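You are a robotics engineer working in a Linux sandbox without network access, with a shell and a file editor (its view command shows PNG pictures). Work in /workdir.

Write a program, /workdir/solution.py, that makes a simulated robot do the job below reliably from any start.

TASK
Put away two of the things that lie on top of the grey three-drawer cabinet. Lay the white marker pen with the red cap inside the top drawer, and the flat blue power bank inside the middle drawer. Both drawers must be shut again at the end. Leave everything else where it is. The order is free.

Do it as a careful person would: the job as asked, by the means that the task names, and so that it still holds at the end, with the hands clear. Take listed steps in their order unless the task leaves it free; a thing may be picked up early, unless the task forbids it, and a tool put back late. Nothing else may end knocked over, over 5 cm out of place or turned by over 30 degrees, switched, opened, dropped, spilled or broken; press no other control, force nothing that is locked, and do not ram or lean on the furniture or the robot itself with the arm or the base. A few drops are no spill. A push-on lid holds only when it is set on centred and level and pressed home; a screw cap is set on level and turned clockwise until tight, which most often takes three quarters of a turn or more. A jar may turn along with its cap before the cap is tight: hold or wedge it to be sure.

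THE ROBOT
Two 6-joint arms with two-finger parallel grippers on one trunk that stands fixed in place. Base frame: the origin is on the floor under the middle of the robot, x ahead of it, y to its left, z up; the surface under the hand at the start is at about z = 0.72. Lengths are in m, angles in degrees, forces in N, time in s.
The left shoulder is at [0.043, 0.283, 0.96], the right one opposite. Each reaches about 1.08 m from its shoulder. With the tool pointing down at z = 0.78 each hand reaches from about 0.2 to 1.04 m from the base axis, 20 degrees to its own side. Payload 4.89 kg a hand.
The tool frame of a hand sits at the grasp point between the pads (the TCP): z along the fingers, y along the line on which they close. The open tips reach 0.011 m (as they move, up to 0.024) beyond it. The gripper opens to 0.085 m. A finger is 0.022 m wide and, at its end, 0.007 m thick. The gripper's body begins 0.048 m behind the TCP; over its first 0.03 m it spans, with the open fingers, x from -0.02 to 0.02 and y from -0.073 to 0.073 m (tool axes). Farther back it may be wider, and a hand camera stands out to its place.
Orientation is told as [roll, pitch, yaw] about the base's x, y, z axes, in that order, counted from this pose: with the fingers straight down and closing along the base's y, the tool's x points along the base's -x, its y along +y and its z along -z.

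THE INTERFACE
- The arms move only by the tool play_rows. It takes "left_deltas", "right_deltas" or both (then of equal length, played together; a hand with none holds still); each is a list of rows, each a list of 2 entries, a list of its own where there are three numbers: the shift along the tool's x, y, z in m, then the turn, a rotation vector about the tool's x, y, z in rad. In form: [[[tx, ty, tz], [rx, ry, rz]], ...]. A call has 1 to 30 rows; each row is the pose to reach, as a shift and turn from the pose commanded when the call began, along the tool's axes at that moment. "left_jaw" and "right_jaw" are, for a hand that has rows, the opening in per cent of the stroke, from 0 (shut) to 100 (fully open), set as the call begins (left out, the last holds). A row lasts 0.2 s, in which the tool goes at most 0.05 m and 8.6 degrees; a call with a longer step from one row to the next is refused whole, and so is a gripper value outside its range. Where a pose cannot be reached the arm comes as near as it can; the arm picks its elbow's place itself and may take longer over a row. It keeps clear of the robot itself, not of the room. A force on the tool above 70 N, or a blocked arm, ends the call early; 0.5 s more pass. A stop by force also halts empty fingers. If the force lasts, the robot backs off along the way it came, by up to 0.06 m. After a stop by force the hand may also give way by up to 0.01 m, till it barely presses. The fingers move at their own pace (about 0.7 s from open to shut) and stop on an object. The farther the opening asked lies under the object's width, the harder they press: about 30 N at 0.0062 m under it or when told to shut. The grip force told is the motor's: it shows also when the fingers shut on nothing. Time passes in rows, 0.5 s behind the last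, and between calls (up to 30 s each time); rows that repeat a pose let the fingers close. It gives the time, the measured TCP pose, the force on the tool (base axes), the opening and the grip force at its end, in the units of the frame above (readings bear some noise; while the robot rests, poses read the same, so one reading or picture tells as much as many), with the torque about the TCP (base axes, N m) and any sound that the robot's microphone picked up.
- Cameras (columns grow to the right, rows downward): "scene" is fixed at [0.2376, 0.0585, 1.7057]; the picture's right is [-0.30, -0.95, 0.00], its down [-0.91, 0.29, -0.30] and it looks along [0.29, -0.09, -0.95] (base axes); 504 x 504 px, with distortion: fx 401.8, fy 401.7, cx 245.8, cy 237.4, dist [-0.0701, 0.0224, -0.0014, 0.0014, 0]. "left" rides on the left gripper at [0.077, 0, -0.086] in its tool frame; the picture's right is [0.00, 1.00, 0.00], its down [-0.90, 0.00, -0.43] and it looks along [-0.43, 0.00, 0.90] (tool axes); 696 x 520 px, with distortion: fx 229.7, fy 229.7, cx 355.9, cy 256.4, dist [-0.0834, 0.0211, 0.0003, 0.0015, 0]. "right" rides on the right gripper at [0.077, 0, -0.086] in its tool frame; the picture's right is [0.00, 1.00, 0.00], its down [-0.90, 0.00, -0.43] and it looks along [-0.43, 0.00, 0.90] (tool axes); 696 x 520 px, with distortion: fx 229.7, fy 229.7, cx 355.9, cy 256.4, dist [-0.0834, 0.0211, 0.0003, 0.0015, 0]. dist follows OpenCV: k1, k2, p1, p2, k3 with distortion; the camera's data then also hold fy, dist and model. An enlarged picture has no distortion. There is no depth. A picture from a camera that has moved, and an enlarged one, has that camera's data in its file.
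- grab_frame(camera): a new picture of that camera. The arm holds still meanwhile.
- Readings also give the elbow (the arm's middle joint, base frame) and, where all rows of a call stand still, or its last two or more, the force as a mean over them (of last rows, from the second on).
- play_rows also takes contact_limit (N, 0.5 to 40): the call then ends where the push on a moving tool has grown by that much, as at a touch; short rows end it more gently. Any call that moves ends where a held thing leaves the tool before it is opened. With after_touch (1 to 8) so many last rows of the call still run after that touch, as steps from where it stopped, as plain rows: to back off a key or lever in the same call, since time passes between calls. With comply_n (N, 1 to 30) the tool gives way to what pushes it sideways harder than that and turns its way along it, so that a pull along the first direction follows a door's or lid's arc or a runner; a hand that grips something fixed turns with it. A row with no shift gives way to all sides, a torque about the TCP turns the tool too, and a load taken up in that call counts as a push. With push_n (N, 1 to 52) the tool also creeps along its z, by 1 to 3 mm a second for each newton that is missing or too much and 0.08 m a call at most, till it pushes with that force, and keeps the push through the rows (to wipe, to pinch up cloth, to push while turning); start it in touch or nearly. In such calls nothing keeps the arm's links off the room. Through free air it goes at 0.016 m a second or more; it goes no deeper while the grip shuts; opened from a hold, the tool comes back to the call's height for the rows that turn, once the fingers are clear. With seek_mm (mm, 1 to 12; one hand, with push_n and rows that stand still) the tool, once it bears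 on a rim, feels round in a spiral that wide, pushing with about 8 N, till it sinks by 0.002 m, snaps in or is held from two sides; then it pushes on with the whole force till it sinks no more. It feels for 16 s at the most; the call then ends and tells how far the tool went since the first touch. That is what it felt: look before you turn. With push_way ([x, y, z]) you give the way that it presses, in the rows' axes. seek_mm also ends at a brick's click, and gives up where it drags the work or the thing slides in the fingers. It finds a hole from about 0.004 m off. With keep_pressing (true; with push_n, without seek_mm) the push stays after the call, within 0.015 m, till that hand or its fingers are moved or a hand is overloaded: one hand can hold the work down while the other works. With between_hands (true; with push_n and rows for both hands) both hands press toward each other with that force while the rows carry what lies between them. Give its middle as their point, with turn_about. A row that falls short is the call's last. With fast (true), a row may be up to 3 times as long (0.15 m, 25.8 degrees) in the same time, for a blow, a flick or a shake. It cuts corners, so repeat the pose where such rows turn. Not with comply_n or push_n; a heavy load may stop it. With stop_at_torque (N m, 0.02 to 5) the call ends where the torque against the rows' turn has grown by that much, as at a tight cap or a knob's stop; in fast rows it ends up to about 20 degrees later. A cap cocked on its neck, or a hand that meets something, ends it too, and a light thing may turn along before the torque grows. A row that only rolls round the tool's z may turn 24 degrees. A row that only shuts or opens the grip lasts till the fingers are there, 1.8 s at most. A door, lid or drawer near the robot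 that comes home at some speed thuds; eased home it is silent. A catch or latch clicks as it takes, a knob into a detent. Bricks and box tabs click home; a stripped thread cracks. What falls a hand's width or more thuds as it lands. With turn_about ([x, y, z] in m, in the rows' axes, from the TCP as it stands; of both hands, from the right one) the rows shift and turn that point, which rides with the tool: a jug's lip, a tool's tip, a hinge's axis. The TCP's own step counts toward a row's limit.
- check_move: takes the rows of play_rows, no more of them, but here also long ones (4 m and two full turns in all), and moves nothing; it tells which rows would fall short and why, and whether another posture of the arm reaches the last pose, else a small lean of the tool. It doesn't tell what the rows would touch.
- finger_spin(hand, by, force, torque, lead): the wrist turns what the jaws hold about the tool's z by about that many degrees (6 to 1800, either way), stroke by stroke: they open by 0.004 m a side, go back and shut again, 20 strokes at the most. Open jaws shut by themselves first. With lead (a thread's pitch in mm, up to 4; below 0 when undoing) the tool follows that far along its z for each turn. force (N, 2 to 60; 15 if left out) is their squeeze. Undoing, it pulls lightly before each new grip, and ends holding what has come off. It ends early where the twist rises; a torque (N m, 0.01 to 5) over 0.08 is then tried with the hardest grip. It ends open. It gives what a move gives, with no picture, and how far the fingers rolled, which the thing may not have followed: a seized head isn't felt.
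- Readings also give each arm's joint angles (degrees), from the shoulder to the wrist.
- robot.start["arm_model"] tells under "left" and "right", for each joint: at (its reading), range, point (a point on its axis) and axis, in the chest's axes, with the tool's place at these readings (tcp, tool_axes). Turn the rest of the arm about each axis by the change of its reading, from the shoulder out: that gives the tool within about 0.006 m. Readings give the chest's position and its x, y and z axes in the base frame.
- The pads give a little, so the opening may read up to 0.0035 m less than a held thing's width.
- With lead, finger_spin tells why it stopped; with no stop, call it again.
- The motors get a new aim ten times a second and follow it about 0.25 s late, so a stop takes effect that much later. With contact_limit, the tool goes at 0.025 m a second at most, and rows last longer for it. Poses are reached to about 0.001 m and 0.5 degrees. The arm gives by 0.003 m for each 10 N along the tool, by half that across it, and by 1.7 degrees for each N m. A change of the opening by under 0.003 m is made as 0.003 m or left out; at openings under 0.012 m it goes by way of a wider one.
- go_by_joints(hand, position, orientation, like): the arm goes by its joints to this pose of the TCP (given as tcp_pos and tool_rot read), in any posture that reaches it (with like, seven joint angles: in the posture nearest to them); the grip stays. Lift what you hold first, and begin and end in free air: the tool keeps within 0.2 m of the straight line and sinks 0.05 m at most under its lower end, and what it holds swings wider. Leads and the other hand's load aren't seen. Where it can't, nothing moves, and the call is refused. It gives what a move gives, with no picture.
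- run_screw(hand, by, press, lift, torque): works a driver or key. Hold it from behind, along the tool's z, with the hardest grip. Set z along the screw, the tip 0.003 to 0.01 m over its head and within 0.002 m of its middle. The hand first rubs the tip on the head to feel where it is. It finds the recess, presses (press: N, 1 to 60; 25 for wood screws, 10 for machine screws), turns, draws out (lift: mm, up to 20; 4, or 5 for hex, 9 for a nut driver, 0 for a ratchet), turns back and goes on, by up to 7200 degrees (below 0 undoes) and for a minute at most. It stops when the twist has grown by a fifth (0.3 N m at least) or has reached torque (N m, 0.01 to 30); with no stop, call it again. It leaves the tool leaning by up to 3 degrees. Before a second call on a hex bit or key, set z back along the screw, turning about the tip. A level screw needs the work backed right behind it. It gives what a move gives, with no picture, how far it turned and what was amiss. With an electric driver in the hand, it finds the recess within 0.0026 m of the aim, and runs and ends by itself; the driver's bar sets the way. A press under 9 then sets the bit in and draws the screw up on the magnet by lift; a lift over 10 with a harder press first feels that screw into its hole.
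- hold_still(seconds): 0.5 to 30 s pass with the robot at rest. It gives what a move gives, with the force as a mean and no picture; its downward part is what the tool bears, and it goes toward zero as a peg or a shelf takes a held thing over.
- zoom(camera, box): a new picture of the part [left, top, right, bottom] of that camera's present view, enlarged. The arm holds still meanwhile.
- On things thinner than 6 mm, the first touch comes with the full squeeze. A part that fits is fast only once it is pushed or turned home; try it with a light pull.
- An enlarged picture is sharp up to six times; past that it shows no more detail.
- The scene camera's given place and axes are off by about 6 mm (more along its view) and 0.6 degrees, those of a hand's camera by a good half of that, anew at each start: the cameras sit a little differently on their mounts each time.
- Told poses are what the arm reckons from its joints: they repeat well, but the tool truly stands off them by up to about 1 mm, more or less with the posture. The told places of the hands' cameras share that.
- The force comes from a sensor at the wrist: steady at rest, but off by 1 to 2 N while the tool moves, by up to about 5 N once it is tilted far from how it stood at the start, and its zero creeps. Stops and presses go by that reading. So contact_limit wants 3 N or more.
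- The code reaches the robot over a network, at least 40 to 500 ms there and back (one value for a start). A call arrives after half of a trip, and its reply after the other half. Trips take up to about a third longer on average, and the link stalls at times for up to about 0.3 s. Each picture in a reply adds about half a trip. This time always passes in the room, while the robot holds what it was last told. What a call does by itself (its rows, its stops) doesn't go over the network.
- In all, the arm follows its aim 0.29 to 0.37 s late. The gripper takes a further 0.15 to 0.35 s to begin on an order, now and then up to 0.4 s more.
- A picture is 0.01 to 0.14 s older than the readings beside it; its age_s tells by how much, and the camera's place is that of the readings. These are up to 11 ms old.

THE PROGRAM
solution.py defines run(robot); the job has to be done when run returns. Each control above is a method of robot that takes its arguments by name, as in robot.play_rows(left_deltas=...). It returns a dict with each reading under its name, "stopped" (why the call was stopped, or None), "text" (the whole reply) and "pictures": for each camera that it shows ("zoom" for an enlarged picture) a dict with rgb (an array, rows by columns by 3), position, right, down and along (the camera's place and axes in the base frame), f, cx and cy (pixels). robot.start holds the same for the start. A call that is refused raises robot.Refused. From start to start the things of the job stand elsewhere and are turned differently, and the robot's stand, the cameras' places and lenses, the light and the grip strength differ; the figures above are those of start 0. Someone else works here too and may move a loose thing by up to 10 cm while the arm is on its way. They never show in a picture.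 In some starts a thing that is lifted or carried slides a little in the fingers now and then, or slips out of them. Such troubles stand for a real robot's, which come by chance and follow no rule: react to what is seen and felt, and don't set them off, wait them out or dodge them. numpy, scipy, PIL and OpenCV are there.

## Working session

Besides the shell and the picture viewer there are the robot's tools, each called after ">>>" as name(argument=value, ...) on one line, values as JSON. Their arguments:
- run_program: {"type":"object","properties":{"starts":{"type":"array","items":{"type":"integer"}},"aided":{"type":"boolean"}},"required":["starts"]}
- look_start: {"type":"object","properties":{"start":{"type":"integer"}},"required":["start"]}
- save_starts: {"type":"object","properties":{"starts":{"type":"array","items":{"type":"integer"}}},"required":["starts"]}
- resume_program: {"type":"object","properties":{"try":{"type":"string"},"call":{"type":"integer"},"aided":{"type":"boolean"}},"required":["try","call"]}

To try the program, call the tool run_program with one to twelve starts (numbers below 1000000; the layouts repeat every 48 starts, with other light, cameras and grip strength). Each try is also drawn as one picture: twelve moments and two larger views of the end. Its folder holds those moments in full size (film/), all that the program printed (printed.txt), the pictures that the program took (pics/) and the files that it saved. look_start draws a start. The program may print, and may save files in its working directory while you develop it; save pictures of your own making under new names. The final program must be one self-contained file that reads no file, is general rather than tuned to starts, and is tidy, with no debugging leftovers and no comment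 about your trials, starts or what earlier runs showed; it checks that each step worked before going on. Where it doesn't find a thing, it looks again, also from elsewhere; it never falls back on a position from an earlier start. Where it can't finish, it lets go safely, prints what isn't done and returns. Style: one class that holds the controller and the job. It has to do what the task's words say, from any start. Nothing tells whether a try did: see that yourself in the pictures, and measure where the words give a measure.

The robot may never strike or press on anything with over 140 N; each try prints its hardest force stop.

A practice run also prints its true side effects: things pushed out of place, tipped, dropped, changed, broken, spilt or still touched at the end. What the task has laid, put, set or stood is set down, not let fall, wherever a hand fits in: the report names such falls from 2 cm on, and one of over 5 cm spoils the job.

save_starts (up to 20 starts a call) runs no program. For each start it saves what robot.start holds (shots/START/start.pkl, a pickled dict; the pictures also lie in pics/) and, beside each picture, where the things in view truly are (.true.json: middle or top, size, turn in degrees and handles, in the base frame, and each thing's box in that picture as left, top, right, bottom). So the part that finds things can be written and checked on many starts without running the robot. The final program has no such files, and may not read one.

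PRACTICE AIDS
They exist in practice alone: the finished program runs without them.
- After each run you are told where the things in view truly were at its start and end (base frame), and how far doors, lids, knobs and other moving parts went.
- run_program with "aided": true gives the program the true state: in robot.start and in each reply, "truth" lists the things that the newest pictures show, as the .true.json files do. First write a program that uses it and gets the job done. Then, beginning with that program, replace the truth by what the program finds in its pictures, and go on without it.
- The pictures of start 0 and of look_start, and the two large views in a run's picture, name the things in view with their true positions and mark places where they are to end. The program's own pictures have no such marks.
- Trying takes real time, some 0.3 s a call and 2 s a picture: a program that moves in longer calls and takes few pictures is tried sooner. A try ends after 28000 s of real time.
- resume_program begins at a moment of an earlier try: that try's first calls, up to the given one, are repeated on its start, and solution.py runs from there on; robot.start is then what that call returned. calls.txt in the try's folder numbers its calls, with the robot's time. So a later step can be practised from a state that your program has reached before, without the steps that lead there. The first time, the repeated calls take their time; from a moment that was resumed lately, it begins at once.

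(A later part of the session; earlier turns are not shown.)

```bash
cd /workdir/dev && wc core.py && cat core.py | sed -n 1,420p
```

```text
 1066  6515 57194 core.py
"""Lay the red-capped marker in the top drawer and the power bank in the middle drawer.

The cabinet is found by its outline, which also corrects the hand cameras' mounts. Every grip,
view and route is then chosen against a model of the arms, the furniture and the loose things.
Lengths are in m, joint angles in degrees, poses are 4 x 4 matrices.
"""
from types import SimpleNamespace as Record

import cv2
import numpy as np
from numpy.linalg import inv, norm
from scipy import ndimage
from scipy.optimize import least_squares
from scipy.sparse.csgraph import dijkstra
from scipy.spatial.transform import Rotation

AHEAD, ACROSS, UP = np.eye(3)

# The robot, in the base frame. Boxes are (x from, x to, y from, y to, z from, z to).
SIDE = {"left": 1, "right": -1}
SHOULDER = {hand: np.array([0.06, 0.42 * side, 0.96]) for hand, side in SIDE.items()}
UPPER_ARM, FOREARM, WRIST_OFFSET, WRIST, TOOL = 0.425, 0.392, 0.134, 0.1, 0.242
JOINT_RANGE = np.array([[-120, -80, 2, -60, 20, -172], [120, 110, 152, 270, 160, 172]])
PARKED = np.array([-55.0, -15, 105, 90, 90, 0])
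TRUNK = [(-0.14, 0.172, -0.56, 0.56, 0, 0.815), (-0.16, 0, -0.1, 0.1, 0.8, 2)]
# Spheres along an arm: way along upper arm, forearm, elbow axis, wrist and tool, then radius.
LINKS = np.array(
    [(t, 0, 0.138, 0, 0, 0.06) for t in np.linspace(0.05, UPPER_ARM, 6)]
    + [(UPPER_ARM, 0, t, 0, 0, 0.06) for t in (0.08, 0.02)]
    + [(UPPER_ARM, t, 0.007, 0, 0, 0.046) for t in np.linspace(0.06, FOREARM, 8)]
    + [(UPPER_ARM, FOREARM, t, 0, 0, 0.046) for t in (-0.015, 0.07)]
    + [(UPPER_ARM, FOREARM, WRIST_OFFSET, t, 0, 0.046) for t in (-0.015, 0.05, 0.11)]
    + [(UPPER_ARM, FOREARM, WRIST_OFFSET, WRIST, t, 0.046) for t in (-0.02, 0.035, 0.08)])
INNER_LINKS = 16
ARM_MARGIN, HAND_MARGIN, TRAVEL_MARGIN = 0.015, 0.003, 0.012
STROKE, PAD = 0.085, 0.011
# Edges of one open finger and of the palm, as a hand's camera sees them (tool frame).
FINGER_EDGES = np.array([
    [(0.011, -0.0485, 0.011), (0.011, -0.0435, 0.011)],
    [(0.009, -0.0425, 0.011), (0, -0.0425, 0.011)],
    [(0, -0.0425, 0.011), (-0.009, -0.0425, 0.011)],
    [(-0.011, -0.0425, 0.008), (-0.011, -0.0425, -0.007)],
    [(-0.011, -0.0425, -0.007), (-0.011, -0.0425, -0.022)],
    [(0.02, -0.0135, -0.049), (0.02, -0.0065, -0.049)]])
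GRIPPER_EDGES = np.concatenate([FINGER_EDGES, FINGER_EDGES[:, ::-1] * (1, -1, 1)])

# The cabinet, in its own frame: origin on the floor under the handles, x out of the drawers.
BACK, FRONT, HALF_WIDTH, TOP = -0.587, -0.036, 0.23, 0.72
INNER_BACK, INNER_FRONT, INNER_HALF = -0.534, -0.068, 0.185
PANEL, BAR, HANDLE_HEIGHTS = 0.018, 0.012, (0.623, 0.441, 0.186)
DRAWERS = {
    "top": dict(floor=0.584, rim=0.662, panel=(0.551, 0.695), handle=0.623, pull=0.34),
    "middle": dict(floor=0.365, rim=0.495, panel=(0.333, 0.549), handle=0.441, pull=0.425)}
CORNERS = np.array([(FRONT, -HALF_WIDTH, TOP), (FRONT, HALF_WIDTH, TOP),
                    (BACK, HALF_WIDTH, TOP), (BACK, -HALF_WIDTH, TOP)])
OUTLINE = np.array([(a + (b - a) * k / 8, a + (b - a) * (k + 1) / 8)
                    for a, b in zip(CORNERS, np.roll(CORNERS, -1, 0)) for k in range(8)])
# The cabinet's body, the walls, the shelf and the side table.
FURNITURE = [(BACK, FRONT, -HALF_WIDTH, HALF_WIDTH, 0, TOP), (-1, -0.6, -3, 3, 0, 3),
             (-1, 3, 1.6, 2, 0, 3), (-0.6, -0.2, -1.6, -0.35, 0, 0.94),
             (0.5, 1.6, -1.6, -0.55, 0, 0.9)]
CELL, CLUTTER_HEIGHT, FLAT_HEIGHT = 0.002, 0.05, 0.026
BARE, FAINT, SOLID = range(3)

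# The things. A patch is (colour, from, to) along the thing's length.
THINGS = [
    dict(name="marker", drawer="top", size=(0.135, 0.018, 0.018), opening=0.04,
         patches=[("red", 0.0205, 0.0675), ("white", -0.061, 0.0205), ("red", -0.0675, -0.061)],
         shifts=(-0.04, -0.02, 0, 0.02, 0.04), skews=(0, 15, 30, 42, 52), slides=False),
    dict(name="power bank", drawer="middle", size=(0.14, 0.068, 0.016), opening=STROKE,
         patches=[("blue", -0.07, 0.07)], shifts=(0,), skews=(0,), slides=True)]
TILTS = (-47, -40, -30, -20, -10, 0, 10, 20, 30)

# Length of one row of a move.
FREE, LADEN, GENTLE, FEELING = 0.045, 0.03, 0.016, 0.005


def rigid(position, axes):
    """Pose, or array of poses, from positions and rotation matrices."""
    position = np.asarray(position, float)
    result = np.zeros(np.broadcast_shapes(position.shape[:-1], axes.shape[:-2]) + (4, 4))
    result[..., :3, :3], result[..., :3, 3], result[..., 3, 3] = axes, position, 1
    return result


def pose(position=(0, 0, 0), turn=(0, 0, 0)):
    """Pose, or array of poses, from positions and rotation vectors."""
    turn = np.asarray(turn, float)
    axes = Rotation.from_rotvec(turn.reshape(-1, 3)).as_matrix()
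    return rigid(position, axes.reshape(turn.shape + (3,)))


def split(poses):
    """Positions and rotation vectors of poses."""
    return poses[..., :3, 3], Rotation.from_matrix(poses[..., :3, :3]).as_rotvec()


def vector(x, y, z):
    return np.stack(np.broadcast_arrays(x, y, z), -1).astype(float)


def combinations(*values):
    return [a.ravel() for a in np.meshgrid(*values, indexing="ij")]


def apply(poses, points):
    return points @ np.swapaxes(poses[..., :3, :3], -1, -2) + poses[..., None, :3, 3]


def pointing(heading, tilt):
    """Tool pose with the fingers down, tilted about their closing line and turned to a heading."""
    return pose(turn=vector(0, 0, heading)) @ pose(turn=vector(0, np.pi - tilt, 0))


def backed_off(tools, height):
    """Where the tool waits above a pose at which it works."""
    return pose(UP * (height - 0.03)) @ tools @ pose(UP * -0.05)


def forward_kinematics(hand, joints):
    """Tool poses and the centres of the arm's spheres."""
    side = SIDE[hand]
    q1, q2, q3, q4, q5, q6 = np.moveaxis(np.radians(joints)[..., None], -2, 0)
    outward = np.cos(q1) * AHEAD - side * np.sin(q1) * ACROSS
    inward = side * np.cross(outward, UP)
    upper, fore, wrist, normal = (np.sin(a) * outward + np.cos(a) * UP for a in (
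        q2, q2 + q3, q2 + q3 - q4 + np.pi / 2, q2 + q3 - q4 + np.pi))
    z = np.sin(q5) * normal + np.cos(q5) * inward
    x = side * np.cross(z, wrist) * np.sin(q6) - wrist * np.cos(q6)
    links = np.stack([upper, fore, inward, wrist, z], -2)
    tip = SHOULDER[hand] + np.array([UPPER_ARM, FOREARM, WRIST_OFFSET, WRIST, TOOL]) @ links
    return rigid(tip, np.stack([x, np.cross(z, x), z], -1)), SHOULDER[hand] + LINKS[:, :5] @ links


def inverse_kinematics(hand, tools):
    """Joint angles with the elbow up, and the reach to spare (negative where out of reach)."""
    side, x, z = SIDE[hand], tools[..., :3, 0], tools[..., :3, 2]
    centre = tools[..., :3, 3] - TOOL * z - SHOULDER[hand]
    radius = np.maximum(norm(centre[..., :2], axis=-1), WRIST_OFFSET)
    heading = np.arctan2(centre[..., 1], centre[..., 0]) + side * np.arcsin(WRIST_OFFSET / radius)
    outward = vector(np.cos(heading), np.sin(heading), 0)
    q5 = np.arccos((side * np.cross(outward, UP) * z).sum(-1).clip(-1, 1))
    lean = np.arctan2((z * outward).sum(-1), z[..., 2]) - np.pi / 2
    wrist = np.sin(lean)[..., None] * outward + np.cos(lean)[..., None] * UP
    out, rise = ((centre - WRIST * wrist) * outward).sum(-1), centre[..., 2] - WRIST * wrist[..., 2]
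    span = np.hypot(out, rise)
    q3 = np.arccos(((span**2 - UPPER_ARM**2 - FOREARM**2) / (2 * UPPER_ARM * FOREARM)).clip(-1, 1))
    q2 = np.arctan2(out, rise) - np.arctan2(FOREARM * np.sin(q3), UPPER_ARM + FOREARM * np.cos(q3))
    q4 = (q2 + q3 + np.pi / 2 - lean + 1.3) % (2 * np.pi) - 1.3
    q6 = np.arctan2(side * (x * np.cross(z, wrist)).sum(-1), -(x * wrist).sum(-1))
    joints = np.degrees(np.stack([-side * heading, q2, q3, q4, q5, q6], -1))
    inside = np.minimum(joints - JOINT_RANGE[0], JOINT_RANGE[1] - joints)
    inside[..., 2] = JOINT_RANGE[1, 2] - joints[..., 2]
    spare = np.minimum(UPPER_ARM + FOREARM - 0.004 - span, 0.003 * inside.min(-1))
    return joints, np.minimum(spare, radius - WRIST_OFFSET - 0.05)


def tip_reach(opening):
    """How far the finger tips stand out beyond the tool's origin."""
    return np.sqrt(0.0571**2 - (opening / 2 - 0.005) ** 2) - 0.032


def gripper_spheres(opening):
    """Spheres (x, y, z, radius) of the gripper's body and of its pads, in the tool frame."""
    y, z = opening / 2, tip_reach(opening)
    body = [(0, 0, -0.085, 0.036), (0, 0, -0.12, 0.042), (0.08, 0, -0.097, 0.022),
            (0.055, 0, -0.105, 0.015), (-0.042, 0, -0.1, 0.024)]
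    pads = []
    for s in (-1, 1):
        body += [(x, s * (y + 0.025), z - 0.051, 0.009) for x in (-0.008, 0.008)]
        body += [(0, s * (0.045 + y / 4), -0.068, 0.018), (0, s * 0.045, -0.088, 0.022)]
        pads += [(x, s * (y + 0.0035), z - back, 0.005)
                 for x in (-0.007, 0.007) for back in (0.004, 0.018)]
        pads += [(0, s * (y + 0.009), z - 0.035, 0.012)]
    return np.array(body), np.array(pads)


def box_distance(points, boxes):
    """Signed distance from each point to the nearest box."""
    points = np.moveaxis(points, -1, 0).astype(np.float32)
    nearest = np.inf
    for box in np.reshape(boxes, (-1, 3, 2)).tolist():
        x, y, z = (np.maximum(low - p, p - high) for p, (low, high) in zip(points, box))
        outside = np.sqrt(x.clip(0) ** 2 + y.clip(0) ** 2 + z.clip(0) ** 2)
        nearest = np.minimum(nearest, outside + np.maximum(np.maximum(x, y), z).clip(max=0))
    return nearest


def sphere_distance(points, centres, radii):
    """Signed distance from each point to the nearest sphere."""
    square = ((points**2).sum(-1)[..., None] + (centres**2).sum(-1)[..., None, :]
              - 2 * points @ np.swapaxes(centres, -1, -2))
    return (np.sqrt(square.clip(0)) - radii).min(-1)


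def hidden(eyes, points, boxes):
    """Whether a box lies between each eye and each point."""
    eyes = eyes[..., None, :]
    rays = points - eyes + 1e-9
    result = False
    for box in np.reshape(boxes, (-1, 3, 2)):
        a, b = (box[:, 0] - eyes) / rays, (box[:, 1] - eyes) / rays
        enter, leave = np.minimum(a, b).max(-1), np.maximum(a, b).min(-1)
        result = result | ((enter < leave) & (enter < 0.999) & (leave > 0))
    return result


def to_pixels(view, points):
    """Pixel coordinates of points given in the camera's frame."""
    x, y = np.moveaxis(points[..., :2] / np.maximum(points[..., 2:], 1e-3), -1, 0)
    k1, k2, p1, p2, k3 = view.distortion
    r2 = np.minimum(x * x + y * y, 5)
    radial = 1 + r2 * (k1 + r2 * (k2 + r2 * k3))
    bent = [x * radial + 2 * p1 * x * y + p2 * (r2 + 2 * x * x),
            y * radial + 2 * p2 * x * y + p1 * (r2 + 2 * y * y)]
    return np.stack(bent, -1) * view.focal + view.centre


def in_picture(view, points):
    pixels = to_pixels(view, points)
    return (points[..., 2] > 0.02) & ((pixels > 2) & (pixels < view.size - 3)).all(-1)


def sample(image, pixels):
    return cv2.remap(image, pixels.astype(np.float32), None, cv2.INTER_LINEAR,
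                     borderMode=cv2.BORDER_REPLICATE)


def edge_profiles(view, edges, offsets):
    """Normals of edges in the picture, and the colour gradient at offsets along these."""
    along = np.linspace(0, 1, 12)[:, None]
    line = to_pixels(view, edges[:, :1] + along * (edges[:, 1:] - edges[:, :1]))
    normals = (line[:, -1] - line[:, 0])[:, ::-1] * (1, -1)
    normals /= norm(normals, axis=-1, keepdims=True)
    pixels = line[:, :, None] + offsets[:, None] * normals[:, None, None]
    strips = sample(view.colour, pixels.reshape(-1, len(offsets), 2))
    return normals, np.gradient(strips.reshape(pixels.shape[:3] + (3,)).mean(1), offsets, axis=1)


def disc(diameter):
    size = int(diameter / CELL) | 1
    return cv2.getStructuringElement(cv2.MORPH_ELLIPSE, (size, size))


class Trouble(Exception):
    """A step did not work."""


class Job:
    def __init__(self, robot):
        self.robot = robot
        self.state = robot.start
        self.random = np.random.default_rng(0)
        self.cabinet = pose()
        self.views = [self.make_view(*item) for item in robot.start["pictures"].items()]
        self.lens = {view.camera: view for view in self.views}
        self.mount = {hand: inv(self.tool(hand)) @ self.lens[hand].told for hand in SIDE}
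        self.mount_error = {hand: np.zeros(6) for hand in SIDE}
        self.top = self.make_surface("cabinet top", BACK, FRONT, HALF_WIDTH, floor=TOP, rim=TOP)
        self.drawers = {
            name: self.make_surface(f"{name} drawer", INNER_BACK, INNER_FRONT, INNER_HALF, **data)
            for name, data in DRAWERS.items()}
        self.things = [self.make_thing(**data) for data in THINGS]
        self.hand = None
        self.load = None

    @staticmethod
    def make_view(camera, picture):
        axes = np.column_stack([picture["right"], picture["down"], picture["along"]])
        colour = np.log(picture["rgb"].astype(np.float32) + 12)
        return Record(camera=camera, told=rigid(picture["position"], axes),
                      colour=cv2.GaussianBlur(colour, (0, 0), 0.7),
                      size=np.array(colour.shape[1::-1]),
                      focal=np.array([picture["f"], picture.get("fy", picture["f"])]),
                      centre=np.array([picture["cx"], picture["cy"]]),
                      distortion=picture.get("dist", np.zeros(5)))

    @staticmethod
    def make_surface(name, back, front, half, **data):
        """A level face on which things lie; what has not been seen of it counts as cluttered."""
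        x, y = np.meshgrid(np.arange(back, front, CELL), np.arange(-half, half, CELL), indexing="ij")
        return Record(name=name, cells=vector(x, y, 0), area=(back, front, -half, half), travel=0.0,
                      clutter=np.full(x.shape, SOLID), layers=[], eyes=[],
                      hover=max(0.08, data["rim"] - data["floor"] + 0.03), **data)

    @staticmethod
    def make_thing(size, **data):
        """A thing, with spheres that fill it; its frame lies under its middle, x along it."""
        length, width, height = size
        x, y = combinations(np.linspace(height - length, length - height, 8) / 2,
                            np.linspace(height - width, width - height, round(width / height)) / 2)
        return Record(length=length, width=width, height=height, balls=vector(x, y, height / 2),
                      surface=None, lie=None, laid=False, **data)

    # ---- Readings

    def tool(self, hand):
        turn = Rotation.from_euler("xyz", self.state[f"{hand}_tool_rot"], degrees=True)
        return rigid(self.state[f"{hand}_tcp_pos"], turn.as_matrix() * (-1, 1, -1))

    def joints(self, hand):
        return np.delete(self.state[f"{hand}_joint angles"], 2)

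    def opening(self, hand):
        return min(max(self.state[f"{hand}_width"], 0), STROKE)

    def holds(self, hand, width):
        return width - 0.006 < self.opening(hand) < width + 0.005

    # ---- Model of the room

    def surface_frame(self, surface):
        return self.cabinet @ pose((surface.travel, 0, surface.floor))

    def solids(self):
        """The furniture as boxes in the cabinet's frame, with the drawers as they stand."""
        boxes = FURNITURE + [(FRONT, BAR / 2, -0.086, 0.086, z - BAR / 2, z + BAR / 2)
                             for z in HANDLE_HEIGHTS]
        for drawer in self.drawers.values():
            if drawer.travel > 0.005:
                out, bottom, face = drawer.travel, drawer.panel[0], FRONT + drawer.travel
                boxes += [
                    (face, out + BAR / 2, -0.086, 0.086,
                     drawer.handle - BAR / 2, drawer.handle + BAR / 2),
                    (face - PANEL, face, -HALF_WIDTH, HALF_WIDTH, *drawer.panel),
                    (INNER_FRONT + out, face, -0.21, 0.21, bottom, drawer.rim),
                    (FRONT, face, -0.21, -INNER_HALF, bottom, drawer.rim),
                    (FRONT, face, INNER_HALF, 0.21, bottom, drawer.rim),
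                    (FRONT, face, -0.21, 0.21, bottom, drawer.floor)]
        return boxes

    def map_obstacles(self, surface, clutter):
        """Distance maps of the clutter on a surface, each with the height that it may have.

        Things on the top lie down, so only stout ones are tall; in a drawer, slim ones may stand.
        """
        if surface is self.top:
            inside = CELL * ndimage.distance_transform_edt(clutter != BARE)
            layers = [(inside > 0.008, 0.036), (inside > 0.016, 0.045)]
        else:
            clutter = np.pad(clutter[1:-1, 1:-1], 1, constant_values=SOLID)
            layers = [(ndimage.binary_opening(clutter == SOLID, disc(0.01)), CLUTTER_HEIGHT)]
        surface.layers = [(CELL * (ndimage.distance_transform_edt(~mask) - 0.5), height)
                          for mask, height in layers + [(clutter != BARE, FLAT_HEIGHT)] if mask.any()]

    def clutter_distance(self, surface, points):
        """Distance from points, given in a surface's frame, to the things on that surface."""
        cell = (points[..., :2] - surface.cells[0, 0, :2]) / CELL
        index = np.rint(cell).clip(0, np.array(surface.clutter.shape) - 1).astype(int)
        beyond = CELL * norm(cell - index, axis=-1)
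        nearest = np.ones(points.shape[:-1])
        for field, height in surface.layers:
            level = np.hypot(field[index[..., 0], index[..., 1]], beyond)
            nearest = np.minimum(nearest, np.hypot(level, (points[..., 2] - height).clip(0)))
        return nearest

    def clearance(self, hand, joints, opening, load=None, touching=None, other=PARKED):
        """Room that the arm, the hand and its load have beyond their margins.

        While the hand is touching a surface or drawer, its pads and load only mind the loose
        things there. Otherwise it keeps above the height that any loose thing may have.
        """
        tools, links = forward_kinematics(hand, joints)
        body, pads = gripper_spheres(opening)
        spheres = np.concatenate([body, pads] + ([] if load is None else [load]))
        centres = np.concatenate([links, apply(tools, spheres[:, :3])], -2)
        boxes = self.solids() + [
            (s.area[0] + s.travel, s.area[1] + s.travel, *s.area[2:], s.floor, s.floor + CLUTTER_HEIGHT)
            for s in (self.top, *self.drawers.values()) if touching is None]
        gaps = box_distance(apply(inv(self.cabinet), centres), boxes)
        if touching is not None:
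            gaps[..., len(LINKS) + len(body):] = 1
            gaps = np.minimum(gaps, self.clutter_distance(
                touching, apply(inv(self.surface_frame(touching)), centres)))

        idle = "left" if hand == "right" else "right"
        idle_tool, idle_links = forward_kinematics(idle, other)
        idle_arm = np.vstack([idle_links, SHOULDER[idle], apply(idle_tool, UP * [[-0.09], [-0.02]])])
        own = np.concatenate([box_distance(centres[..., :len(LINKS), :], TRUNK), np.minimum(
            box_distance(centres[..., len(LINKS):, :], TRUNK) - ARM_MARGIN,
            sphere_distance(centres[..., len(LINKS):, :], links[..., :INNER_LINKS, :],
                            LINKS[:INNER_LINKS, 5] + ARM_MARGIN))], -1)
        own = np.minimum(own, sphere_distance(centres, idle_arm, np.r_[LINKS[:, 5], 0.09, 0.11, 0.08]))
        radii = np.r_[LINKS[:, 5] + ARM_MARGIN, spheres[:, 3] + HAND_MARGIN]
        return (np.minimum(gaps, own) - radii).min(-1)

    def slack(self, hand, tools, opening, load=None, touching=None):
        """Reach and room to spare at tool poses; positive where the arm can take them."""
        joints, spare = inverse_kinematics(hand, tools)
        near = spare > -0.002
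        if near.any():
            room = self.clearance(hand, joints[near], opening, load, touching)
            spare[near] = np.minimum(spare[near], room)
        return spare

    def approach_slack(self, hand, tools, opening, surface, load=None):
        """Slack on the straight way down to working poses on a surface."""
        hovers = backed_off(tools, surface.hover)
        spare = self.slack(hand, tools, opening, load, surface)
        for share, touching in ((0.3, surface), (0.7, None), (1, None)):
            near = spare > 0
            between = tools[near] + share * (hovers[near] - tools[near])
            spare[near] = np.minimum(spare[near], self.slack(hand, between, opening, load, touching))
        return spare

    def above_furniture(self, tools):
        """Whether a thing that slipped from the fingers would land on the top or in a drawer."""
        x, y, z = np.moveaxis((inv(self.cabinet) @ tools)[..., :3, 3], -1, 0)
        front = INNER_FRONT + max(drawer.travel for drawer in self.drawers.values())
        half = np.where(x < FRONT, HALF_WIDTH - 0.01, INNER_HALF - 0.02)
        return (x > BACK) & (x < front) & (abs(y) < half) & (z < TOP + 0.16)

    def route(self, hand, goal, opening, tethered):
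        """Joint angles to pass on a free way to the goal, from a lazily checked road map."""
        start = self.joints(hand)
        other = self.joints("left" if hand == "right" else "right")

        def room(joints):
            gaps = self.clearance(hand, joints, opening, self.load, other=other)
            astray = tethered & ~self.above_furniture(forward_kinematics(hand, joints)[0])
```

```bash
cd /workdir/dev && sed -n 420,780p core.py
```

```text
            astray = tethered & ~self.above_furniture(forward_kinematics(hand, joints)[0])
            return np.where(astray, -1, gaps)

        count, draw = 500, self.random
        blend = start + draw.uniform(-0.5, 1.5, (count, 1)).clip(0, 1) * (goal - start)
        spread = draw.choice([0, 0.3, 1], (count, 1))
        tools = forward_kinematics(hand, blend + spread * draw.normal(0, 15, (count, 6)))[0]
        tools[:, :3, 3] += spread * draw.normal(0, 0.1, (count, 3))
        tools[:, 2, 3] += 0.5 * draw.random(count) ** 2
        nodes, spare = inverse_kinematics(hand, tools)
        nodes = nodes[(spare > 0) & (room(nodes) > TRAVEL_MARGIN)][:120]
        nodes = np.vstack([start, goal, nodes])
        needed = np.minimum(room(nodes) - 0.002, TRAVEL_MARGIN)
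        places = forward_kinematics(hand, nodes)[0][:, :3, 3]
        cost = 4 + norm(nodes[:, None] - nodes, axis=-1) / 15 + norm(places[:, None] - places, axis=-1) / FREE
        checked = set()
        for _ in range(400 if needed.min() > -0.5 else 0):
            previous = dijkstra(cost, indices=1, return_predecessors=True)[1]
            if previous[0] < 0:
                break
            way = [0]
            while way[-1] != 1:
                way.append(previous[way[-1]])
            for a, b in set(zip(way, way[1:])) - checked:
                steps = 3 + int(abs(nodes[a] - nodes[b])[:4].sum() + abs(nodes[a] - nodes[b])[4:].sum() / 3)
                if room(np.linspace(nodes[a], nodes[b], steps)).min() < min(needed[a], needed[b]):
                    cost[a, b] = cost[b, a] = np.inf
                    break
                checked.add((a, b))
            else:
                return nodes[way]
        return None

    # ---- Moving

    def play(self, hand, poses, opening=None, **options):
        """One call through the given tool poses; tells whether it was stopped early."""
        shifts, turns = split(inv(self.tool(hand)) @ poses)
        options[f"{hand}_deltas"] = np.stack([shifts, turns], 1).tolist()
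        if opening is not None:
            options[f"{hand}_jaw"] = float(100 * opening / STROKE)
        self.state = self.robot.play_rows(**options)
        return bool(self.state["stopped"])

    def set_jaws(self, hand, opening):
        self.play(hand, self.tool(hand)[None], opening)

    def follow(self, hand, path, step, opening=None, **options):
        """Follow path(0..1), easing in and out; tells whether a touch ended a guarded move."""
        poses = path(np.linspace(0, 1, 41))
        shifts, turns = split(inv(poses[:-1]) @ poses[1:])
        turn_step = np.radians(7.5) * min(1, step / LADEN)
        length = 40 * max(norm(shifts, axis=-1).max() / step, norm(turns, axis=-1).max() / turn_step)
        pieces = int(max(length / 27, norm(turns, axis=-1).sum() / 2.6)) + 1
        rows = np.arange(1, int(length / pieces) + 4)
        progress = np.minimum(np.minimum(rows, rows[::-1]), 3).cumsum()
        for piece in range(pieces):
            if self.play(hand, path((piece + progress / progress[-1]) / pieces), opening, **options):
                if "contact_limit" in options:
                    return True
                raise Trouble(self.state["stopped"])
        shift, turn = split(inv(poses[-1]) @ self.tool(hand))
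        if not options and (norm(shift) > 0.008 or norm(turn) > 0.06):
            raise Trouble(f"the {hand} arm fell short")
        return False

    def line(self, hand, goal, step, opening=None, **options):
        start = self.tool(hand)
        shift, turn = split(inv(start) @ goal)
        return self.follow(hand, lambda s: start @ pose(s[:, None] * shift, s[:, None] * turn),
                           step, opening, **options)

    def go_to_joints(self, hand, goal, opening=None):
        laden = self.load is not None
        widest = max(self.opening(hand), opening or 0)
        for tethered in (laden, laden, False, False, False):
            way = self.route(hand, goal, widest, tethered)
            if way is not None:
                break
        else:
            raise Trouble(f"no free way for the {hand} arm")
        way[0] = inverse_kinematics(hand, self.tool(hand))[0]
        for a, b in zip(way, way[1:]):
            self.follow(hand, lambda s: forward_kinematics(hand, a + s[:, None] * (b - a))[0],
                        LADEN if laden else FREE, opening)

    def park(self, hand):
        if abs(self.joints(hand) - PARKED).max() > 3:
            self.go_to_joints(hand, PARKED)

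    def go_to(self, hand, goal, opening=None):
        """Bring one hand to a pose through free air, with the other out of the way."""
        self.park("left" if hand == "right" else "right")
        self.hand = hand
        self.go_to_joints(hand, inverse_kinematics(hand, goal)[0], opening)

    # ---- Seeing

    def camera_pose(self, view):
        error = self.mount_error.get(view.camera, np.zeros(6))
        return view.told @ pose(error[:3], error[3:])

    def past_fingers(self, hand, points):
        """Whether points, in the frame of a hand's camera, are in sight past the open gripper."""
        eye, rays = self.mount[hand][:3, 3], points @ self.mount[hand][:3, :3].T
        _, y, z = np.moveaxis(eye + rays * eye[0] / np.maximum(-rays[..., :1], 1e-6), -1, 0)
        return (z > 0.031) | ((abs(y) < 0.033) & (z > -0.028))

    def take_picture(self, camera, box=None):
        if box is None:
            picture = self.robot.grab_frame(camera=camera)["pictures"][camera]
        else:
            picture = self.robot.zoom(camera=camera, box=box)["pictures"]["zoom"]
        self.views.append(self.make_view(camera, picture))
        return self.views[-1]

    def search_cabinet(self):
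        """Rough pose of the cabinet: the rectangle of its size with the most edge along it."""
        cell, count = 0.005, 400
        axis = (np.arange(count) - count / 2) * cell
        middle = np.array([0.7, 0, TOP])
        plane = middle + vector(axis[:, None], axis, 0)
        fields = []
        for view in self.views[-6:]:
            points = apply(inv(self.camera_pose(view)), plane)
            flat = sample(cv2.GaussianBlur(view.colour, (0, 0), 0.7), to_pixels(view, points))
            gradient = (cv2.Sobel(flat, -1, 0, 1) + 1j * cv2.Sobel(flat, -1, 1, 0)) / 8
            valid = ndimage.binary_erosion(in_picture(view, points), iterations=2)
            fields.append(valid * (gradient**2).sum(-1) / ((abs(gradient) ** 2).sum(-1) + 0.0012))
        long, wide = round((FRONT - BACK) / 2 / cell), round(HALF_WIDTH / cell)
        found = []
        for yaw in np.arange(0, 180, 1.5):
            turn, sides = cv2.getRotationMatrix2D((count / 2, count / 2), -yaw, 1), 0
            for field in fields:
                aligned = (field * np.exp(-2j * np.radians(yaw))).real.astype(np.float32)
                aligned = cv2.warpAffine(aligned, turn, (count, count))
                ends = ndimage.maximum_filter1d(cv2.blur(aligned, (2 * wide, 1)), 5, axis=0)
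                flanks = ndimage.maximum_filter1d(cv2.blur(-aligned, (1, 2 * long)), 5, axis=1)
                sides += np.clip([np.roll(ends, long, 0), np.roll(ends, -long, 0),
                                  np.roll(flanks, wide, 1), np.roll(flanks, -wide, 1)], 0, None)
            score = cv2.GaussianBlur(np.sqrt(sides).mean(0), (0, 0), 1)
            i, j = np.unravel_index(score.argmax(), score.shape)
            found.append((score[i, j], pose(middle * (1, 1, 0), UP * np.radians(yaw))
                          @ pose((axis[i], axis[j], 0))))
        centre = max(found, key=lambda item: item[0])[1]
        if centre[:3, 0] @ centre[:3, 3] > 0:
            centre = centre @ pose(turn=UP * np.pi)
        return centre @ pose(AHEAD * -(BACK + FRONT) / 2)

    def search_mount(self, hand):
        """Rough shift of a hand's camera on its mount, from the dark outline of the gripper."""
        view, edges = self.lens[hand], apply(inv(self.mount[hand]), GRIPPER_EDGES)
        offsets, steps = np.arange(-30, 30.1, 0.5), np.linspace(-0.012, 0.012, 25)
        normals, gradients = edge_profiles(view, edges, offsets)
        shifts, middles = vector(*combinations(steps, steps, steps)), edges.mean(1)
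        moved = to_pixels(view, middles - shifts[:, None]) - to_pixels(view, middles)
        score = sum(np.interp(offset, offsets, np.tanh(gradient.mean(-1) / 0.1))
                    for offset, gradient in zip((moved * normals).sum(-1).T, gradients))
        return np.r_[shifts[(score - (norm(shifts, axis=-1) / 0.012) ** 2).argmax()], 0, 0, 0]

    def fit_outlines(self, reaches):
        """Fit the cabinet's pose and the cameras' mounts to the edges of the top and the fingers.

        Tells what share of the top's outline the newest picture shows where it should be.
        """
        views = [view for view in self.views if view.camera in SIDE]
        views, offsets, guess = views[:2] + views[2:][-6:], np.arange(-30, 30.1, 0.5), self.cabinet
        spread = np.r_[0.02, 0.02, 0.03, np.tile(np.repeat([0.004, 0.006], 3), 2)]

        def adopt(values):
            self.cabinet = guess @ pose((*values[:2], 0), UP * values[2])
            self.mount_error = dict(zip(SIDE, values[3:].reshape(2, 6)))

        def edges(view):
            to_camera = inv(self.camera_pose(view))
            tool = view.told @ inv(self.mount[view.camera])
            return np.concatenate([apply(to_camera @ self.cabinet, OUTLINE),
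                                   apply(to_camera @ tool, GRIPPER_EDGES)])

        def measure(view, reach):
            ends, gripper = edges(view), np.arange(len(OUTLINE) + len(GRIPPER_EDGES)) >= len(OUTLINE)
            used = in_picture(view, ends).all(1) & (gripper | self.past_fingers(view.camera, ends).all(1))
            if not used.any():
                return None
            normals, gradients = edge_profiles(view, ends[used], offsets)
            middles, strength = ends[used].mean(1), norm(gradients, axis=-1) * view.focal[0] / 400
            window = np.where(gripper[used], 0.001, reach / 2) / norm(middles, axis=-1)
            window = np.maximum(window * view.focal[0], 1.5)[:, None]
            peaks = strength >= ndimage.maximum_filter1d(strength, 3, axis=1)
            best = (peaks * np.tanh(strength / 0.04) * np.exp(-0.5 * (offsets / window) ** 2)).argmax(1)
            a, b, c = (strength[np.arange(len(best)), best.clip(1, len(offsets) - 2) + k] for k in (-1, 0, 1))
            offset = offsets[best] + (0.25 * (a - c) / np.minimum(a - 2 * b + c, -1e-6)).clip(-0.25, 0.25)
            return Record(view=view, used=used, normals=normals, weights=np.tanh(b / 0.03),
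                          pixels=to_pixels(view, middles) + normals * offset[:, None])

        def misfit(seen):
            expected = to_pixels(seen.view, edges(seen.view)[seen.used].mean(1))
            return ((expected - seen.pixels) * seen.normals).sum(-1) * 230 / seen.view.focal[0]

        def residuals(values, measured, scale):
            adopt(values)
            errors = np.concatenate([misfit(seen) * seen.weights for seen in measured]) / scale
            return np.r_[np.sign(errors) * np.sqrt(np.log1p(errors**2)) * scale / 0.5, values / spread]

        values = np.r_[0, 0, 0, self.mount_error["left"], self.mount_error["right"]]
        for reach in reaches:
            measured = [seen for seen in (measure(view, reach) for view in views) if seen]
            values = least_squares(residuals, values, x_scale=spread, max_nfev=12,
                                   args=(measured, 120 * reach)).x
            adopt(values)
        newest = measured[-1]
        outline = newest.used[:len(OUTLINE)].sum()
        return ((abs(misfit(newest)) < 1) & (newest.weights > 0.3))[:outline].sum() / len(OUTLINE)

    def rectify(self, view, surface, height):
        """The picture on a surface's cells at some height, relative to the surface's own colour."""
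        points = apply(self.surface_frame(surface), surface.cells + UP * height)
        camera = self.camera_pose(view)
        local = apply(inv(camera), points)
        to_cabinet = inv(self.cabinet)
        seen = (in_picture(view, local) & self.past_fingers(view.camera, local)
                & ~hidden((to_cabinet @ camera)[:3, 3], apply(to_cabinet, points), self.solids()))
        colour = sample(view.colour, to_pixels(view, local))
        return colour - (np.median(colour[seen], 0) if seen.any() else 0), seen

    def find_clutter(self, view, surface):
        """Which cells of a surface are seen, and whether each is bare, faintly marked or covered."""
        colour, seen = self.rectify(view, surface, 0.004)
        seen = ndimage.binary_erosion(seen, iterations=3, border_value=1)
        colour = cv2.GaussianBlur(colour, (0, 0), 0.8)
        shade = colour.mean(-1)
        solid = (np.ptp(colour, axis=-1) > 0.3) | (shade < -1)
        edge = np.hypot(cv2.Sobel(shade, -1, 0, 1), cv2.Sobel(shade, -1, 1, 0)) / 8 > 0.035
        edge[:3] = edge[-3:] = edge[:, :3] = edge[:, -3:] = False
        labels, count = ndimage.label((solid | edge) & seen)
        marks = (np.bincount(labels.ravel()) > 12)[labels] & (labels > 0)
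        anything = cv2.morphologyEx(marks.astype(np.uint8), cv2.MORPH_CLOSE, disc(0.018)) > 0
        return seen, anything * np.where(solid, SOLID, FAINT)

    def match(self, view, surface, thing):
        """Pose of a thing in a surface's frame, by its colour patches, or None."""
        colour, seen = self.rectify(view, surface, thing.height / 2)
        red, green, blue = np.moveaxis(colour, -1, 0)
        cues = dict(red=(red - np.maximum(green, blue) - 0.25) / 0.4,
                    blue=(blue - np.maximum(red, green) - 0.12) / 0.3,
                    white=(colour.min(-1) - ndimage.median_filter(green[::4, ::4], 9).repeat(4, 0)
                           .repeat(4, 1)[:len(red), :red.shape[1]] - 0.05) / 0.25)
        names = list(dict.fromkeys(patch[0] for patch in thing.patches))
        maps = [cv2.GaussianBlur((cues[name].clip(0, 1) * seen).astype(np.float32), (0, 0), 1) for name in names]
        x, y = combinations(*(np.linspace(-1, 1, int(size / 0.003) + 7) * (size / 2 + 0.009)
                              for size in (thing.length, thing.width)))
        weights = []
        for name in names:
            depth = np.max([np.minimum(np.minimum(x - low, high - x), thing.width / 2 - abs(y))
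                            for colour_name, low, high in thing.patches if colour_name == name], 0)
            weight = np.tanh(depth / 0.003) * (depth > -0.0095)
            weights.append(weight / weight.clip(0).sum())

        def scores(guesses):
            points = apply(pose(guesses * (1, 1, 0), guesses * UP), vector(x, y, 0))
            cells = ((points[..., :2] - surface.cells[0, 0, :2]) / CELL)[..., ::-1]
            return np.array([sample(cue, cells) @ weight for cue, weight in zip(maps, weights)])

        spots = surface.cells[::3, ::3][maps[0][::3, ::3] > 0.5]
        if not len(spots):
            return None
        spots = spots[::len(spots) // 200 + 1]
        index, yaw = combinations(np.arange(len(spots)), np.radians(np.arange(0, 360, 12)))
        lead = np.mean(thing.patches[0][1:])
        guesses = spots[index] + vector(-lead * np.cos(yaw), -lead * np.sin(yaw), yaw)
        steps = vector(*combinations(*[np.linspace(-1, 1, 5)] * 3)) * (0.008, 0.008, 0.16)
        for scale in (1, 0.6, 0.3, 0.15, 0.07, 0):
            best = guesses[scores(guesses).sum(0).argmax()]
            guesses = best + steps * scale
        self.last_score = scores(best[None])[:, 0]
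        return pose(best * (1, 1, 0), best * UP) if scores(best[None])[0, 0] > 0.55 else None

    def examine(self, view, surface, thing):
        """Update a surface's clutter from a picture; tells whether the thing lies there."""
        seen, clutter = self.find_clutter(view, surface)
        surface.clutter[seen] = clutter[seen]
        clutter, lie = surface.clutter, self.match(view, surface, thing)
        if lie is not None:
            thing.surface, thing.lie = surface, lie
            outside = abs(apply(inv(lie), surface.cells)[..., :2]) - (thing.length / 2, thing.width / 2)
            away = norm(outside.clip(0), axis=-1)
            clutter = np.where(away < np.where(clutter == SOLID, 0.009, 0.022), BARE, clutter)
        self.map_obstacles(surface, clutter)
        return lie is not None

    def choose_view(self, surface):
        """A hand and a tool pose, unlike the last ones, that show much of a surface from above."""
        count, draw = 2500, self.random
        points = apply(self.surface_frame(surface), surface.cells[4::25, 4::25].reshape(-1, 3))
        to_cabinet = inv(self.cabinet)
        if surface is not self.top:
            points = points[apply(to_cabinet, points)[:, 0] > FRONT]
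        lean, bearing, roll = np.sqrt(draw.random(count)) * 0.75, *draw.uniform(0, 2 * np.pi, (2, count))
        axes = (pose(turn=vector(np.cos(bearing), np.sin(bearing), 0) * lean[:, None])
                @ pointing(roll, 0))[:, :3, :3]
        eyes = points.mean(0) - axes[..., 2] * draw.uniform(0.35, 0.62, (count, 1))
        rays = eyes[:, None] - points
        distance = norm(rays, axis=-1)
        quality = rays[..., 2] / distance**1.3 * ~hidden(
            apply(to_cabinet, eyes), apply(to_cabinet, points), self.solids())
        stale = sum(norm(eyes - eye, axis=-1) < 0.12 for eye in surface.eyes[-2:])
        options = []
        for hand in SIDE:
            tools = rigid(eyes, axes) @ pose(-self.mount[hand][:3, 3])
            local = apply(inv(tools @ self.mount[hand]), points)
            shown = in_picture(self.lens[hand], local) & self.past_fingers(hand, local)
            effort = abs(inverse_kinematics(hand, tools)[0] - self.joints(hand)).max(-1)
            score = (quality * shown).mean(-1) - 0.0006 * effort - 0.15 * stale + 0.1 * (hand == self.hand)
            score[self.slack(hand, tools, STROKE) < 0.025] = -np.inf
            options.append((score.max(), hand, tools[score.argmax()], eyes[score.argmax()]))
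        score, hand, tool, eye = max(options, key=lambda option: option[0])
        if score == -np.inf:
            raise Trouble(f"no view of the {surface.name}")
        surface.eyes.append(eye)
        return hand, tool, points

    def survey(self, surface):
        """An enlarged picture of a whole surface."""
        hand, tool, points = self.choose_view(surface)
        self.go_to(hand, tool, STROKE)
        lens = self.lens[hand]
        pixels = to_pixels(lens, apply(inv(tool @ self.mount[hand]), points))
        box = np.r_[np.maximum(pixels.min(0) - 35, 0), np.minimum(pixels.max(0) + 35, lens.size)]
        return self.take_picture(hand, box.astype(int).tolist())

    def find_cabinet(self):
        self.mount_error = {hand: self.search_mount(hand) for hand in SIDE}
        for heading in (-30, 0, -55, None):
            self.cabinet = self.search_cabinet()
            self.fit_outlines((0.02, 0.012, 0.006))
            view = self.survey(self.top)
            if self.fit_outlines((0.02, 0.012, 0.006, 0.004)) > 0.5:
                return view
            for hand in SIDE if heading is not None else ():
                self.go_to_joints(hand, np.array([heading, -5, 85, 55, 90, 0]), STROKE)
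            for camera in self.lens:
                self.take_picture(camera)
        raise Trouble("the cabinet was not found")

    def find_thing(self, thing, surfaces):
        """Look for a thing on each of the surfaces, from several places if need be."""
        for _ in range(3):
            for surface in surfaces:
                if self.examine(self.survey(surface), surface, thing):
                    return
        raise Trouble(f"the {thing.name} was not found")

    # ---- Drawers

    def drawer_holds(self, drawer):
        """Ways to hold a shut drawer: its bar from above and in front, or its panel's top edge."""
        holds = []
        for y, lean, swing, flip in zip(*combinations(
                (-0.02, 0, 0.02), range(35, 72, 6), range(-40, 41, 10), (90, -90))):
            tool = (pose((0, y, drawer.handle), ACROSS * np.radians(lean))
                    @ pointing(*np.radians([flip, swing])) @ pose(UP * (0.014 - tip_reach(BAR))))
```

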